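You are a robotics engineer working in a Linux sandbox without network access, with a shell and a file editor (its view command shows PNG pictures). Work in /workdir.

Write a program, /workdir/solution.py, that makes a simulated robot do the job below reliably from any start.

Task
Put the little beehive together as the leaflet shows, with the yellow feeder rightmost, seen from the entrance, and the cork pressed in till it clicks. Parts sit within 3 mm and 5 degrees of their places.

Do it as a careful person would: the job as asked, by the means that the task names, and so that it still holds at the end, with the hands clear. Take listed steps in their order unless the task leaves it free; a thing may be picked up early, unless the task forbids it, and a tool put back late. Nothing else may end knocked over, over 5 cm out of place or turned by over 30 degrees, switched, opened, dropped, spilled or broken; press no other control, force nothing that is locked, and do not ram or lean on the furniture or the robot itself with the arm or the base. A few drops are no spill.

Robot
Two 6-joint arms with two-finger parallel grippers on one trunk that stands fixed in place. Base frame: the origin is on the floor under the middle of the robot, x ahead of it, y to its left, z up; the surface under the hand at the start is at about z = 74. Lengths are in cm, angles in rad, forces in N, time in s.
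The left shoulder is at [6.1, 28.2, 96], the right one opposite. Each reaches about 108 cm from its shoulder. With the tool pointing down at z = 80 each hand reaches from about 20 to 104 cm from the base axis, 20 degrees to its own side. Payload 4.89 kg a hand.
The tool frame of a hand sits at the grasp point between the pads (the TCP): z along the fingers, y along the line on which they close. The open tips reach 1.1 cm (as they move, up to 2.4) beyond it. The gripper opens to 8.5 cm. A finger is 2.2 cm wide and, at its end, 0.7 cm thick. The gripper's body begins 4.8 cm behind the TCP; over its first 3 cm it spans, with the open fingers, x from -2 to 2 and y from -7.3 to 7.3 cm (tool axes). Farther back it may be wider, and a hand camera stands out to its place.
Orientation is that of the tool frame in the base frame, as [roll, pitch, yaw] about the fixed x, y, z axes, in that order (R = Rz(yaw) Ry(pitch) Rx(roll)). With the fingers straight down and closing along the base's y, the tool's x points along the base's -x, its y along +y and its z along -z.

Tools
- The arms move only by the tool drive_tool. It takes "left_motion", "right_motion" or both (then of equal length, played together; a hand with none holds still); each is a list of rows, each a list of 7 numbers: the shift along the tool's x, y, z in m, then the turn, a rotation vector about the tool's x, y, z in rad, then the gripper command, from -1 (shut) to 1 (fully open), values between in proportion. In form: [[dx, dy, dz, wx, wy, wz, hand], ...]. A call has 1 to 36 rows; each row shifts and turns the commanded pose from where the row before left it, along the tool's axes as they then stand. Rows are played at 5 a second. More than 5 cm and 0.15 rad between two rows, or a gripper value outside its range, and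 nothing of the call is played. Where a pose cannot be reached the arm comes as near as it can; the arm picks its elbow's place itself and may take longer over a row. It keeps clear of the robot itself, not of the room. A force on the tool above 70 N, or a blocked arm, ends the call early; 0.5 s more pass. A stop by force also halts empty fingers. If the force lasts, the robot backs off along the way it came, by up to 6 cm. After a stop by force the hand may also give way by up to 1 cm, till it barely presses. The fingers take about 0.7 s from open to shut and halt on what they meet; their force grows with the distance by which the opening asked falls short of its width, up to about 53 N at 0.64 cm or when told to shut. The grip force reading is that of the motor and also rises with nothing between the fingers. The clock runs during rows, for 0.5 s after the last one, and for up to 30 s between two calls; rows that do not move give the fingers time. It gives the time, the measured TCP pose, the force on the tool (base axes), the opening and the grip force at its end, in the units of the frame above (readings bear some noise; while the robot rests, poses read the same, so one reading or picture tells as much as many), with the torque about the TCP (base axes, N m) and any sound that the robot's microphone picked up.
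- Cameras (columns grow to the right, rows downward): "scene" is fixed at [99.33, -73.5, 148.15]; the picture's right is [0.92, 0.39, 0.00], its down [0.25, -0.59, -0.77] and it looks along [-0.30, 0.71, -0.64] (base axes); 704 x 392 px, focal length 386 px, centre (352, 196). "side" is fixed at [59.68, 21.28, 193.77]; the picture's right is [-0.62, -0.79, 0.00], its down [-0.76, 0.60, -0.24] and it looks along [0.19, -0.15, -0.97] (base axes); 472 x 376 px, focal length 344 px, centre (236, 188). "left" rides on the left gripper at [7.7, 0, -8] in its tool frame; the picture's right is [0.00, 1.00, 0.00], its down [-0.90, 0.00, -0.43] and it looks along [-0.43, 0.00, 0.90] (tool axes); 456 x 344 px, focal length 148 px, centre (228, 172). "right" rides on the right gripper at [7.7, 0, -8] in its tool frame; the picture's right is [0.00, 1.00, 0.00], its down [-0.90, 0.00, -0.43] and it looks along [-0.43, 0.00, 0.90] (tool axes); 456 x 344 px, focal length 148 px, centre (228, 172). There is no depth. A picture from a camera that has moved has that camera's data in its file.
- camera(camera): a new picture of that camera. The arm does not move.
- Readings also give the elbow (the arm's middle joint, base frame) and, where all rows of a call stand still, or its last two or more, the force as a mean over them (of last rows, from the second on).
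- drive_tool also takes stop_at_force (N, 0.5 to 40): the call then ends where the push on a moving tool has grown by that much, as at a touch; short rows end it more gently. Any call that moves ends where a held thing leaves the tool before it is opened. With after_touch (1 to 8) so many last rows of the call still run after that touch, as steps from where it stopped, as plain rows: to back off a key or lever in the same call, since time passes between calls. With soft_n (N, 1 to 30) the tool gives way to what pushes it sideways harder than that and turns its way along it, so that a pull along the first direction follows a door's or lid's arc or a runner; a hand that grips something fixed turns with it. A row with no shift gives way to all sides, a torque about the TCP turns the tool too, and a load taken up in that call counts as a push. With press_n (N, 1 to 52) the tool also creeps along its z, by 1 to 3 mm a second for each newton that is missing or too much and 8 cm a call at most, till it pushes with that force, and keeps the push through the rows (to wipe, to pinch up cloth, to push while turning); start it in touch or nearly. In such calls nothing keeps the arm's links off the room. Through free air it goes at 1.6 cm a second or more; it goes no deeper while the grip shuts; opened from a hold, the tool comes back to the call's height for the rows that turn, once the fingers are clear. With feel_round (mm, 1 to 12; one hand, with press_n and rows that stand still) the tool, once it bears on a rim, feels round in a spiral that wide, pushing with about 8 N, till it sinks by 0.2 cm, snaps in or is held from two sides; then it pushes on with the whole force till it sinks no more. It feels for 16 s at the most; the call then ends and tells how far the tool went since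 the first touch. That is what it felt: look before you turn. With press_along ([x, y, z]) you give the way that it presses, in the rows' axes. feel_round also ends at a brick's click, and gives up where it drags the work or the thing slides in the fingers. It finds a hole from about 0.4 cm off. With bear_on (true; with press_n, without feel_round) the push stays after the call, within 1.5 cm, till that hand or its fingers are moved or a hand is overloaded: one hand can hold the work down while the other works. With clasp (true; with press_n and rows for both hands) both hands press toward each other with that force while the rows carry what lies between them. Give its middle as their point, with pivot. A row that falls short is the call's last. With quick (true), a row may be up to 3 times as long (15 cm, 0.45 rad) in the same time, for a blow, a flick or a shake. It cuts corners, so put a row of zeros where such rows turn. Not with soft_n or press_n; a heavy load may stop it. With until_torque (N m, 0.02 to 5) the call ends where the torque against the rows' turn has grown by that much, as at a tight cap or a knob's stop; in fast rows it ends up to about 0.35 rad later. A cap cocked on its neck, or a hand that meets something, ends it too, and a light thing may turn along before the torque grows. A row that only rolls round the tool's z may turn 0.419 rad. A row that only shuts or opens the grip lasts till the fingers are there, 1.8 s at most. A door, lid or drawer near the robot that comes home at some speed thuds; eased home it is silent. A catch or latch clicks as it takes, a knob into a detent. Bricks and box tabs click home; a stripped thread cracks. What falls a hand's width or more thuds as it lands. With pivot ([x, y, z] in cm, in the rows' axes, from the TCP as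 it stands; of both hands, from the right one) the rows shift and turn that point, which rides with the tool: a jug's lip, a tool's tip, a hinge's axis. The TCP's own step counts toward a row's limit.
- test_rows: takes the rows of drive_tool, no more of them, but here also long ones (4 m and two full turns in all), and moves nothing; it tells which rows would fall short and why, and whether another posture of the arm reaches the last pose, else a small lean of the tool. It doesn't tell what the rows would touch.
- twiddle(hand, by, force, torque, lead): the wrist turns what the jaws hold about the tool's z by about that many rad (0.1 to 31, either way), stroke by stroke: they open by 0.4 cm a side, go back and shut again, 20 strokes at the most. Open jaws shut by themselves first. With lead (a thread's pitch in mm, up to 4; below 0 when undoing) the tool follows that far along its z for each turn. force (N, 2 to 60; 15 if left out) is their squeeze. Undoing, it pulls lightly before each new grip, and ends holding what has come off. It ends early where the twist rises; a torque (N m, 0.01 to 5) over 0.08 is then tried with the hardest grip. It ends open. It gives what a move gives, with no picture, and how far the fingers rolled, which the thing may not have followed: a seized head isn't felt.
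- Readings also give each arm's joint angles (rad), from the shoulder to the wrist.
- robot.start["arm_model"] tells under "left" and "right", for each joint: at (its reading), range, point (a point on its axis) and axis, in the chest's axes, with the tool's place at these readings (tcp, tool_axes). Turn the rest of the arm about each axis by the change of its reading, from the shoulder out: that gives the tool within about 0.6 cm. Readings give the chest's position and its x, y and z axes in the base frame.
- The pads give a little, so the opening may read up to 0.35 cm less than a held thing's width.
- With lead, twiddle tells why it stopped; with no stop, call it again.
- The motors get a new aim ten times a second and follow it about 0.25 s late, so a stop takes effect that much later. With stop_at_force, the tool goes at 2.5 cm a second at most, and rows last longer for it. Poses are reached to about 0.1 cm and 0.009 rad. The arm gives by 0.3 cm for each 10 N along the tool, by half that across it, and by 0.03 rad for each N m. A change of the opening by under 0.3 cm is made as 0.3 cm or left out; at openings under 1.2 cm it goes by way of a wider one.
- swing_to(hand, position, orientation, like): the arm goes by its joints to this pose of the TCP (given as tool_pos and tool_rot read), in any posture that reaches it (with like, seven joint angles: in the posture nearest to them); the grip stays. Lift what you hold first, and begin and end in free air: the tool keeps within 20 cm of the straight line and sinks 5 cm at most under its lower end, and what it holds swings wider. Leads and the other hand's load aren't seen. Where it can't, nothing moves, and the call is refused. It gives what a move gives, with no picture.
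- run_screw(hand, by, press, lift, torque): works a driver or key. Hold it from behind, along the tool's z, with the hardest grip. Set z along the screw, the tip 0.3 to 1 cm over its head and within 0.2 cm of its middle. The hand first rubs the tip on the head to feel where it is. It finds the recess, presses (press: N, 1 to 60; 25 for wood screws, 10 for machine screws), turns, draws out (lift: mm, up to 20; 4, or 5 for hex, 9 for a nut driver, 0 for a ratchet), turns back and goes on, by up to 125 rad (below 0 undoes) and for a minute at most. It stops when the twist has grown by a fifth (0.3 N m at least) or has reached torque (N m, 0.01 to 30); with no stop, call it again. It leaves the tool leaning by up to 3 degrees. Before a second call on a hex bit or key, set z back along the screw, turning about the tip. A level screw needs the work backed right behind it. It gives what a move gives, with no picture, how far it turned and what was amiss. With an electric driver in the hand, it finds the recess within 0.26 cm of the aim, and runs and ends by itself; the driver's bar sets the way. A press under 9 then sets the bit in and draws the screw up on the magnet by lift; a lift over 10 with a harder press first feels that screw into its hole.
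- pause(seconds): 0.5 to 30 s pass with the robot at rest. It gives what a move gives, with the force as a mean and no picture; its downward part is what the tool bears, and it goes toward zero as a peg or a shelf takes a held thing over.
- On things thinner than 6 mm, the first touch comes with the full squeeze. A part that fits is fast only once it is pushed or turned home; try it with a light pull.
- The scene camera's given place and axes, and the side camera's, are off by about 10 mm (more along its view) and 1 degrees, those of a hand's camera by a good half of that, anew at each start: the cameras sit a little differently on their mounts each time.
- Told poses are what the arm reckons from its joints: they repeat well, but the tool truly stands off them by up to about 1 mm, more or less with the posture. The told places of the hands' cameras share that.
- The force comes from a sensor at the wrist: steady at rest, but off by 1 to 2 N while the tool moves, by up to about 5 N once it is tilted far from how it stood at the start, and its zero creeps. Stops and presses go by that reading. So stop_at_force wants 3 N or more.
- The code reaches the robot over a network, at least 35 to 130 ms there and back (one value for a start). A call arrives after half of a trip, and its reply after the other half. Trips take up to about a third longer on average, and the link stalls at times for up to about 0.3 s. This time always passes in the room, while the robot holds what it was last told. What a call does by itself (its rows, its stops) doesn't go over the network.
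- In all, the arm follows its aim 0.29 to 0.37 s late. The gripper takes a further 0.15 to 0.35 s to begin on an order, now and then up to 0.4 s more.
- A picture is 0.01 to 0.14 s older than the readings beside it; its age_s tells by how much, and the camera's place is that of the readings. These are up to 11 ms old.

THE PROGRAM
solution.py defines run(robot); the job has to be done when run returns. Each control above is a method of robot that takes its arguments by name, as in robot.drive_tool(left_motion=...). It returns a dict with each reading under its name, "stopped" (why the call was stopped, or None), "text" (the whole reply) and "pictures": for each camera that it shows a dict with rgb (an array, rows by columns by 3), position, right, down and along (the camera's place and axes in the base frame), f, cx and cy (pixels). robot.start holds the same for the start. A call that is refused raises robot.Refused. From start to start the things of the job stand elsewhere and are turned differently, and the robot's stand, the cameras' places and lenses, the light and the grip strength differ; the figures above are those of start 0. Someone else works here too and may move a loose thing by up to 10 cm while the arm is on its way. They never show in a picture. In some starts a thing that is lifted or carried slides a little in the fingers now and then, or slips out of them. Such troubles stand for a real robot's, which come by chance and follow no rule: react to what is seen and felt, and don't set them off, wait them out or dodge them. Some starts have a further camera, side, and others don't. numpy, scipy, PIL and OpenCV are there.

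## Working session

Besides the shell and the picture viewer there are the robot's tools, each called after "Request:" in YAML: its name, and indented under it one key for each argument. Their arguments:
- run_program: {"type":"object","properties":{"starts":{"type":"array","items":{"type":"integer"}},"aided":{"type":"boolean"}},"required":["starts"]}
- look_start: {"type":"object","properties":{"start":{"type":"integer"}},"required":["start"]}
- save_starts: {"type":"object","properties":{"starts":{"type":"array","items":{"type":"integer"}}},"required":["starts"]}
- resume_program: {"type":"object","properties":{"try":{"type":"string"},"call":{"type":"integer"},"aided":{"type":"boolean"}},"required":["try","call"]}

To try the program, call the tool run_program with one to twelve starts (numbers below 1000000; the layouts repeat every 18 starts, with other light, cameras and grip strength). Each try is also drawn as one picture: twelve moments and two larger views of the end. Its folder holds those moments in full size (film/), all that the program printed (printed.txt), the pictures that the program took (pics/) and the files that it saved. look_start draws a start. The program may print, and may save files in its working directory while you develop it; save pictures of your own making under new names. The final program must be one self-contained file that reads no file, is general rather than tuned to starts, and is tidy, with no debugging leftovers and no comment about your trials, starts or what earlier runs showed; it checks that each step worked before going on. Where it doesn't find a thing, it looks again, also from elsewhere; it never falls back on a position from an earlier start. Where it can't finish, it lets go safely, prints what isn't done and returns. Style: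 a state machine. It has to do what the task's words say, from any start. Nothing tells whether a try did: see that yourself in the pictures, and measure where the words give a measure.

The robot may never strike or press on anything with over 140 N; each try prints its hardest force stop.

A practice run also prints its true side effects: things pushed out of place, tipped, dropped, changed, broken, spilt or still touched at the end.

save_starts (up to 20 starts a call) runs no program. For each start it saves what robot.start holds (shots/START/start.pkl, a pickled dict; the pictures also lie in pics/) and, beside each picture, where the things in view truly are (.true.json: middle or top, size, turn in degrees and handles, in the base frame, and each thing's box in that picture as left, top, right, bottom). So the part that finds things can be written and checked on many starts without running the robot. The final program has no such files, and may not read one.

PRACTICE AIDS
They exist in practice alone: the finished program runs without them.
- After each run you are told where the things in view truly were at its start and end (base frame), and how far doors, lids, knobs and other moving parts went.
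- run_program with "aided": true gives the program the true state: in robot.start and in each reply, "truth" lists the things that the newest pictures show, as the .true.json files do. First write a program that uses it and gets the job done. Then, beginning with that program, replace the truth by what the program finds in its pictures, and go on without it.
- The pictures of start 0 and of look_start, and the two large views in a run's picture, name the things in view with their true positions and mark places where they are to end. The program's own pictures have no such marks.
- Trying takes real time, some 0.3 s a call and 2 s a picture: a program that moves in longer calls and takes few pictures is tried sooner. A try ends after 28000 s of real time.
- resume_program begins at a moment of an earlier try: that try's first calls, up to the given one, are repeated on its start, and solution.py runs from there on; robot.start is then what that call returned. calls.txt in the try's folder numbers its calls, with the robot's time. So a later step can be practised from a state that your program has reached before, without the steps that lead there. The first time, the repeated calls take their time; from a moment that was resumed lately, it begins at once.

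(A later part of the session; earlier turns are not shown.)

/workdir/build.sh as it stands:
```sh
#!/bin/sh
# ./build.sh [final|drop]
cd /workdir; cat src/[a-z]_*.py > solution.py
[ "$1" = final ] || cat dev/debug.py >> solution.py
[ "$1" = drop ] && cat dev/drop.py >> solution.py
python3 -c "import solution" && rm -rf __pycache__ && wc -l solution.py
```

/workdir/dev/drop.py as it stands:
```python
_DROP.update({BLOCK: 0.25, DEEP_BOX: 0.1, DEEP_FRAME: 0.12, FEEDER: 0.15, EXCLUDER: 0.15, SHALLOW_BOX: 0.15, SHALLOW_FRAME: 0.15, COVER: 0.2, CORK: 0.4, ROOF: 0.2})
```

```bash
cd /workdir && cp -r src /tmp/src_ctx7 && ./build.sh && cat src/j_machine.py
```

```text
2244 solution.py


# -------------------------------------------------------------------------------- state machine

TOUR = ((72, 8, 0.0), (88, 8, 0.2), (88, 56, 0.2), (72, 56, 0.0))    # x, y and lean of the left hand's viewpoints
GOOD_MATCH, LEAST_MATCH = 0.55, 0.35
MOST_ATTEMPTS = 24      # at one step
MOST_STATIONS = 14      # places that one search looks at
SEAT_FORCE, DRAG_FORCE, CORK_FORCE = 5.0, 5.0, 52.0
HEADROOMS = (11, 5, 0)  # over all known things, on which a missing part may lie
NUDGES = 0.14 * np.array([(0, 0), (1, 0), (-1, 0), (0, 1), (0, -1), (2, 0), (-2, 0), (1, 1), (-1, -1), (1, -1),
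                          (-1, 1), (0, 2), (0, -2), (3, 0), (-3, 0)])     # along and across a part that won't go in


class State(enum.Enum):
    SURVEY = enum.auto()        # look over the table and find the parts
    SEARCH = enum.auto()        # look again, from elsewhere, for what is missing
    CHOOSE = enum.auto()        # choose the next part, hand, grasp and goal
    APPROACH = enum.auto()      # go over the part and see where it stands now
    DRAG = enum.auto()          # pull a part that can't be taken into the open
    GRASP = enum.auto()
    CARRY = enum.auto()
    SEAT = enum.auto()          # lower the part into its place in the hive
    SET_DOWN = enum.auto()      # lower it onto the table
    PRESS = enum.auto()         # push the cork home
    CHECK = enum.auto()         # see whether the part sits where it should
    RECOVER = enum.auto()       # take stock after trouble
    FINISH = enum.auto()
    DONE = enum.auto()


def levelled(thing):
    """The thing's pose, set upright on its support if it is nearly so, and the leeway for fitting it from there."""
    height = thing.pose[2, 3] - TABLE_HEIGHT
    level = min(thing.kind.levels, key=lambda each: abs(each - height))
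    if abs(level - height) > 0.7 or tilt_of(thing.pose) > 0.08:
        return thing.pose, (0.2, 0.2, 0.1, 0.04, 0.04, 0.04)
    return upright(*thing.pose[:2, 3], TABLE_HEIGHT + level, yaw_of(thing.pose)), (0.3, 0.3, 0.08, 0.005, 0.005, 0.04)


def needed_score(kind):
    """How good a sighting has to be; large things are hard to mistake."""
    return (SURE_SCORE + FAIR_SCORE) / 2 if kind in TIERS else SURE_SCORE if kind.pinches else FAIR_SCORE


def misfit(thing, goal):
    """How far the thing's middle is off its goal sideways, and by how much it stands proud where it is highest."""
    off = thing.points - carried(goal, thing.kind.model.points)
    return np.linalg.norm(off[:, :2].mean(axis=0)), off[:, 2].max()


class Builder:
    """Builds the hive.  Each state is a method that returns the next state."""

    def __init__(self, robot):
        self.hands = [Hand(robot, name) for name in HANDS]
        self.scene = Scene()
        self.planner = Planner([hand.arm for hand in self.hands], self.scene)
        self.site = None        # where the hive is to stand
        self.plan = None
        self.first_view = None  # of the part that is about to be taken
        self.retreating = False     # whether the plan only serves to free the hand after trouble
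        self.attempts = 0       # since the hive last grew
        self.problem = None

    def run(self):
        state = State.SURVEY
        while state is not State.DONE:
            try:
                state = getattr(self, state.name.lower())()
            except Trouble as trouble:
                self.problem, self.attempts = str(trouble), self.attempts + 1
                if trouble.lost:
                    self.scene.forget(trouble.lost)
                state = State.RECOVER

    @property
    def hand(self):
        return self.hands[self.plan.side]

    @property
    def goal(self):
        return self.plan.goal if self.plan.place is None else self.scene.floor.pose @ self.plan.place

    @property
    def skyline(self):
        return Skyline(self.scene.without(*(hand.held for hand in self.hands)))

    @property
    def failures(self):
        """How often the part at hand has given trouble."""
        return sum(thing is self.plan.thing for thing, _ in self.planner.failed)

    def sought(self):
        return [kind for kind, count in INVENTORY.items() if len(self.scene.all(kind)) < count]

    def missing(self):
        return [kind for kind in self.sought() if kind.pinches]

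    def go_warily(self, hand, goal_for):
        """Takes the hand to the pose that goal_for(skyline) gives, as high over the known things as it can."""
        for headroom in HEADROOMS:
            skyline = Skyline(self.scene.things, headroom)
            with contextlib.suppress(Trouble):
                return hand.travel(goal_for(skyline), skyline)

    def take_turn(self, hand):
        """Sends the other hand out of this one's way."""
        for other in self.hands:
            if other is not hand and apart(other.pose, other.rest)[0] > 2:
                if self.missing():
                    self.go_warily(other, lambda _: other.rest)
                other.travel(other.rest, self.skyline)

    # ---- seeing

    def relocate(self, members, views, guess, tight):
        """Fits things that move as one, each with its place in the first one's frame; False if they aren't seen.

        Where they aren't near the guess, somebody may have moved them: they are then sought round about.
        A hive that is hidden from these views is taken to stand where it stood.
        """
        lead = members[0][0]
        group = [(thing.kind.model, place) for thing, place in members
                 if place[2, 3] + thing.kind.model.high[2] > lead.kind.model.high[2] - 9]
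        others = self.scene.solids(*(thing for thing, _ in members), *(hand.held for hand in self.hands))
        wide = (0.8, 0.8, *tight[2:5], 0.1)
        found = track(views, group, guess, others, tight, (wide, 0.1))
        if lead.place is not None and found.extent < LEAST_EXTENT:
            return True
        if found.match < GOOD_MATCH:
            x, y, z = guess[:3, 3]
            kind = lead.kind if lead.place is None else dataclasses.replace(lead.kind, levels=(z - TABLE_HEIGHT,))
            twins = [twin.solid for twin in self.scene.all(lead.kind) if twin is not lead]
            for _, pose in self.scene.sightings(views, kind, (x - 14, x + 14, y - 14, y + 14), 1, others)[:2]:
                pose = min(alike_poses(kind, pose), key=lambda each: apart(each, guess)[1])
                other = fit(views, group, pose, others, wide, (5, 2))
                if other.match > max(found.match + 0.1, GOOD_MATCH) and not crowds(kind, other.pose, twins):
                    found = other
        paint = paint_match(views, lead.kind.model, found.pose, others) + 0.2 * (len(members) > 1)
        if found.match < LEAST_MATCH or found.match + paint < 0.7:
            return False
        for thing, place in members:
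            thing.pose = found.pose @ place
        return True

    def locate(self, thing, views):
        """Updates a loose thing's pose from close views; False if they don't show it."""
        if thing.kind.loaded:
            return self.relocate([(thing, np.eye(4))] + self.scene.racked(thing), views, *levelled(thing))
        for rack in self.scene.all(RACK_OF.get(thing.kind)):
            if thing in dict(self.scene.racked(rack)) and self.locate(rack, views):
                return self.relocate([(thing, np.eye(4))], views, thing.pose, (0.05, 0.05, 0.05, 0.005, 0.01, 0.01))
        return self.relocate([(thing, np.eye(4))], views, *levelled(thing))

    def locate_hive(self, views, give=0.1):
        """Updates the hive's pose, which may be off by about give, from close views; False if they don't show it."""
        floor = self.scene.floor
        hive = sorted(self.scene.hive, key=lambda thing: (thing.kind not in TIERS, -thing.place[2, 3]))
        height = np.clip(floor.pose[2, 3], TABLE_HEIGHT - 0.15, TABLE_HEIGHT + 0.15)
        guess = upright(*floor.pose[:2, 3], height, yaw_of(floor.pose)) @ hive[0].place
        members = [(thing, inverse(hive[0].place) @ thing.place) for thing in hive]
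        seen = self.relocate(members, views, guess, (give, give, give / 3, 0.001, 0.001, give / 10))
        if apart(guess, hive[0].pose)[0] > 2 and len(hive) == 1:
            self.site = floor.place = None
            raise Trouble("the floor has been moved")
        return seen

    def look_holding(self):
        """Takes a picture, and sees in it whether the part is still in the fingers and has slid down."""
        hand, thing, view = self.hand, self.hand.held, self.hand.look()
        give = (0.1, 0.1, 0.1, 0.01, 0.01, 0.01) if thing.kind in TIERS else (0.02, 0.02, 0.03, 0.002, 0.002, 0.003)
        group, others = [(thing.kind.model, np.eye(4))], self.scene.solids(thing)
        firm = fit([view], group, thing.pose, others, give, (3, 2))
        slid = fit([view], group, raised(thing.pose, -0.5), others, (*give[:2], 0.6, *give[3:]), (12, 5, 2))
        sunk = thing.pose[2, 3] - slid.pose[2, 3]
        if sunk > 0.27 and slid.match > max(firm.match + 0.08, LEAST_MATCH):
            thing.pose = raised(thing.pose, -sunk)
            hand.hold = inverse(hand.pose) @ thing.pose
        elif max(firm.match, slid.match) < LEAST_MATCH:
            raise Trouble(f"the {thing.kind.name} isn't seen in the fingers")
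        view.carrying = [thing.solid]
        return view

    def line_up(self, give=0.1):
        return self.locate_hive([self.look_holding()], give)

    def go_beside(self, pose, things):
        """Brings the hand to a place beside this pose from which it has a good view of the things' top."""
        points = np.vstack([thing.points for thing in things])
        points = points[points[:, 2] > points[:, 2].max() - 3]
        solids = [thing.solid for thing in {*self.scene.hive, *things}]
        self.hand.travel(self.hand.vantage(pose, points, self.skyline, solids), self.skyline)

    def look_round(self, point):
        """Views of this point from three sides; what stands near it is located anew."""
        hand, views = self.hands[int(point[1] < 0)], []
        self.take_turn(hand)
        for heading in (1.4, 0, -1.4):
            self.go_warily(hand, functools.partial(hand.viewpoint, point, heading))
            hand.set_opening(FULL_OPENING)
            views.append(hand.look())
        near = [thing for thing in self.scene.things if np.linalg.norm((thing.middle - point)[:2]) < 16]
        if any(thing.place is not None for thing in near):
            self.locate_hive(views, give=0.3)
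        for thing in near:
            if thing.place is None:
                self.locate(thing, views)
        return views

    # ---- states

    def survey(self):
        views = []
        for hand, offset in zip(self.hands, (0, -64)):
            hand.set_opening(FULL_OPENING)
            pictures = [hand.picture()]
            self.take_turn(hand)
            for x, y, lean in TOUR if offset == 0 else TOUR[::-1]:
                hand.follow([tool_down(x, y + offset, TABLE_HEIGHT + 26.5, 0, lean)], step=4.5)
                pictures.append(hand.picture())
            hand.mount_error = mount_error(pictures)[0]
            hand.gain = light_gain([hand.view_of(picture, FULL_OPENING) for picture in pictures])
            views += [hand.view_of(picture, FULL_OPENING) for picture in pictures]
        for kind in INVENTORY:
            self.scene.discover(views, kind, needed_score(kind))
        if not self.scene.things:
            raise Trouble("nothing is seen on the table")
        self.scene.outline_surface()
        return State.SEARCH if self.missing() else State.CHOOSE

    def search(self):
        stations = [np.array([x, y, TABLE_HEIGHT]) for x in (74, 96) for y in (-48, -16, 16, 48)]
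        if self.scene.lost:
            last = self.scene.lost.middle
            stations.sort(key=lambda station: np.linalg.norm(station - last))
            stations.insert(0, np.r_[last[:2], min(last[2], self.skyline.grown[2][Skyline.cells(last)])])
        visited, views = [], []
        while stations and self.missing():
            visited.append(stations.pop(0))
            views += self.look_round(visited[-1])
            for kind in self.sought():
                hint = self.scene.discover(views, kind, needed_score(kind) if stations else FAIR_SCORE, visited)
                if hint is not None and len(visited) + len(stations) < MOST_STATIONS:
                    stations.insert(0, hint)
        if self.missing():
            self.problem = "not found: " + ", ".join(kind.name for kind in self.missing())
            return State.FINISH
        return State.CHOOSE

    def choose(self):
        if len(self.scene.hive) > len(STEPS) or self.attempts > MOST_ATTEMPTS:
            return State.FINISH
        if self.site is None:
            self.scene.outline_surface()
            self.site = self.planner.site()
        floor = self.scene.floor
        if floor.place is None and same_place(FLOOR, floor.pose, self.site, 1.5):
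            floor.place = np.eye(4)
        plan = self.planner.next_move(self.site) or self.planner.last_resort()
        if plan is None:
            self.problem = "no grasp and no way were found for the next part"
            return State.FINISH
        self.plan, self.retreating, self.attempts = plan, False, self.attempts + 1
        return State.APPROACH

    def approach(self):
        hand, thing, planned = self.hand, self.plan.thing, self.plan.thing.pose
        self.take_turn(hand)
        hand.travel(self.plan.way_in[0], self.skyline)
        hand.set_opening(self.plan.opening)
        self.first_view = hand.look()
        if not self.locate(thing, [self.first_view]):
            self.scene.forget(thing)
            return State.SEARCH
        if not same_place(thing.kind, planned, thing.pose, 1.0):
            return State.CHOOSE
        return State.DRAG if self.plan.dragging else State.GRASP

    def drag(self):
        hand, thing, (entry, aim) = self.hand, self.plan.thing, self.plan.way_in
        move = shift(*(self.goal - thing.pose)[:2, 3])
        hand.follow([raised(entry, hand.pose[2, 3] - entry[2, 3])])
        if hand.feel(raised(aim, -0.8), force=4):
            with contextlib.suppress(Trouble):
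                hand.follow([move @ hand.pose], FEELING_STEP, **hand.pushing(DRAG_FORCE))
        thing.pose = self.goal
        hand.rise(self.skyline)
        self.scene.forget(thing)
        return State.SEARCH

    def grasp(self):
        hand, plan, thing = self.hand, self.plan, self.plan.thing
        entry, aim = plan.way_in
        hand.follow([raised(entry, hand.pose[2, 3] - entry[2, 3])])
        touched = hand.follow([entry, aim], FEELING_STEP, stop_at_force=4) and hand.pose[2, 3] > aim[2, 3] + 0.3
        view = hand.look()
        if touched or not self.locate(thing, [view]) or apart(aim, thing.pose @ plan.taking)[0] > 0.7:
            raise Trouble(f"the {thing.kind.name} wasn't between the fingers")
        if apart(aim, thing.pose @ plan.taking)[0] < 0.45:
            self.locate(thing, [self.first_view, view])
        if apart(hand.pose, thing.pose @ plan.taking)[0] > 0.2:
            hand.feel(thing.pose @ plan.taking, force=4)
        off = inverse(hand.pose) @ thing.pose @ plan.taking
        hand.set_opening(0)
        if abs(hand.width - plan.pinch.width + 0.1) > 0.35:
            raise Trouble(f"the fingers didn't shut on the {thing.kind.name}")
        hand.take(thing, shift(off[0, 3], 0, off[2, 3]) @ turn(y=rotation_vector(off)[1]) @ inverse(plan.grasp))
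        if thing.kind is CORK and plan.place is not None and misfit(thing, self.goal)[0] < 0.5:
            return State.PRESS
        hand.rise(self.skyline)
        self.look_holding()
        return State.CARRY

    def carry(self):
        hand = self.hand
        if self.plan.place is not None:
            self.go_beside(self.goal @ inverse(hand.hold), self.scene.hive)
            if not self.line_up(give=0.3):
                raise Trouble("the hive isn't seen where it stood")
        hand.travel(self.goal @ inverse(hand.hold), self.skyline)
        return State.SET_DOWN if self.plan.place is None else State.PRESS if hand.held.kind is CORK else State.SEAT

    def lower(self, height, nudge=(0, 0)):
        """Brings the held part over its goal, and down to this height over it or to a touch."""
        hand = self.hand
        aim = self.goal @ shift(*nudge) @ inverse(hand.hold)
        hand.feel(raised(aim, hand.pose[2, 3] - aim[2, 3]), SEAT_FORCE)
        slow = max(height, 1.0)
        if (hand.pose[2, 3] < aim[2, 3] + slow + 0.3 or not hand.feel(raised(aim, slow), SEAT_FORCE)) and height < slow:
            hand.feel(raised(aim, height), SEAT_FORCE, step=0.2)

    def release(self):
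        self.hand.let_go(self.plan.release)
        self.hand.feel(raised(self.hand.pose, 3), force=8)

    def lay_down(self):
        """Lowers what the hand holds onto whatever is under it, and lets it go."""
        self.hand.feel(raised(self.hand.pose, TABLE_HEIGHT - 0.5 - self.hand.held.points[:, 2].min()), SEAT_FORCE)
        self.release()

    def seat(self):
        hand, thing = self.hand, self.plan.thing
        self.line_up()
        if thing.kind in RACK_OF:
            self.lower(2.8)
            self.line_up()
        around = list(NUDGES[:, ::-1] if thing.kind in RACK_OF else NUDGES)
        nudges, lowest, allowed = around.copy(), np.inf, 0.7 if thing.kind in RACK_OF else 0.33
        while nudges:
            nudge = nudges.pop(0)
            self.lower(-0.5, nudge)
            self.line_up()
            proud = thing.pose[2, 3] - self.goal[2, 3]
            if proud < allowed:
                self.release()
                return State.CHECK
            if proud < lowest - 0.5:
                nudges, lowest = [nudge + each for each in around[1:]], proud
            allowed += 0.015
            hand.feel(raised(hand.pose, 0.9), force=14)
            self.line_up()
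        raise Trouble(f"the {thing.kind.name} doesn't go into its place")

    def set_down(self):
        hand, thing = self.hand, self.plan.thing
        self.look_holding()
        self.lower(-0.5)
        if misfit(thing, self.goal)[1] > 1.2:
            raise Trouble(f"something is in the way of the {thing.kind.name}")
        self.release()
        if not self.locate(thing, [hand.look()]):
            self.scene.forget(thing)
        return State.SEARCH if self.missing() else State.CHOOSE

    def press(self):
        hand = self.hand
        self.line_up()
        self.lower(-0.5)
        hand.push_down(CORK_FORCE, soft_n=SOFT_FORCE)
        if not hand.clicked and self.failures > 0:
            hand.push_down(CORK_FORCE, feel_round=4)
        self.release()
        hand.set_opening(0)
        hand.feel(self.goal @ self.plan.grasp, force=4, step=0.3)
        hand.push_down(CORK_FORCE, soft_n=SOFT_FORCE)
        self.release()
        return State.CHECK

    def sits(self, views):
        """Fits the part that was just put into the hive to the views; True if it is in its place."""
        thing = self.plan.thing
        found = track(views, [(thing.kind.model, np.eye(4))], self.goal, self.scene.solids(thing),
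                      (0.08, 0.08, 0.04, 0.004, 0.004, 0.01), ((0.6, 0.6, 1.0, 0.08, 0.08, 0.06), 0.18))
        thing.pose = found.pose
        aside, proud = misfit(thing, self.goal)
        if found.match < LEAST_MATCH:
            raise Trouble(f"the {thing.kind.name} isn't seen in its place", thing)
        return aside < 0.5 and proud < 0.4

    def check(self):
        hand, thing = self.hand, self.plan.thing
        thing.pose = self.goal
        if not (thing.kind is CORK and hand.clicked):
            views = [hand.look()]
            self.go_beside(raised(hand.pose, 2), [thing])
            views.append(hand.look())
            if not (self.sits(views) or self.locate_hive(views) and self.sits(views)):
                raise Trouble(f"the {thing.kind.name} doesn't sit in its place")
            if thing.kind is CORK and self.failures < 3:
                raise Trouble("the cork hasn't clicked")
        thing.pose, thing.place, self.attempts = self.goal, self.plan.place, 0
        return State.CHOOSE

    def recover(self):
        if self.plan is None or self.attempts > MOST_ATTEMPTS:
            return State.FINISH
        hand, thing = self.hand, self.plan.thing
        self.planner.failed.append((thing, self.plan.number))
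        if hand.held and not self.retreating:
            self.retreating = True
            hand.rise(self.skyline)
            if plan := self.planner.put_down(self.plan, self.scene.floor.pose if self.site is None else self.site):
                self.plan = plan
                return State.CARRY
        if hand.held:
            self.lay_down()
            self.scene.forget(thing)
        hand.let_go(hand.opening or min(self.plan.opening, self.plan.release))
        hand.rise(self.skyline)
        return State.SEARCH if self.missing() else State.CHOOSE

    def finish(self):
        left = [kind.name for kind, _ in STEPS[max(len(self.scene.hive) - 1, 0):]]
        print(f"Not done ({self.problem}): {', '.join(left)}" if left else "The hive is built.")
        for hand in self.hands:
            with contextlib.suppress(Trouble):
                if hand.held:
                    self.lay_down()
                hand.rise(self.skyline)
                hand.travel(hand.rest, self.skyline)
        return State.DONE


def run(robot):
    Builder(robot).run()
```

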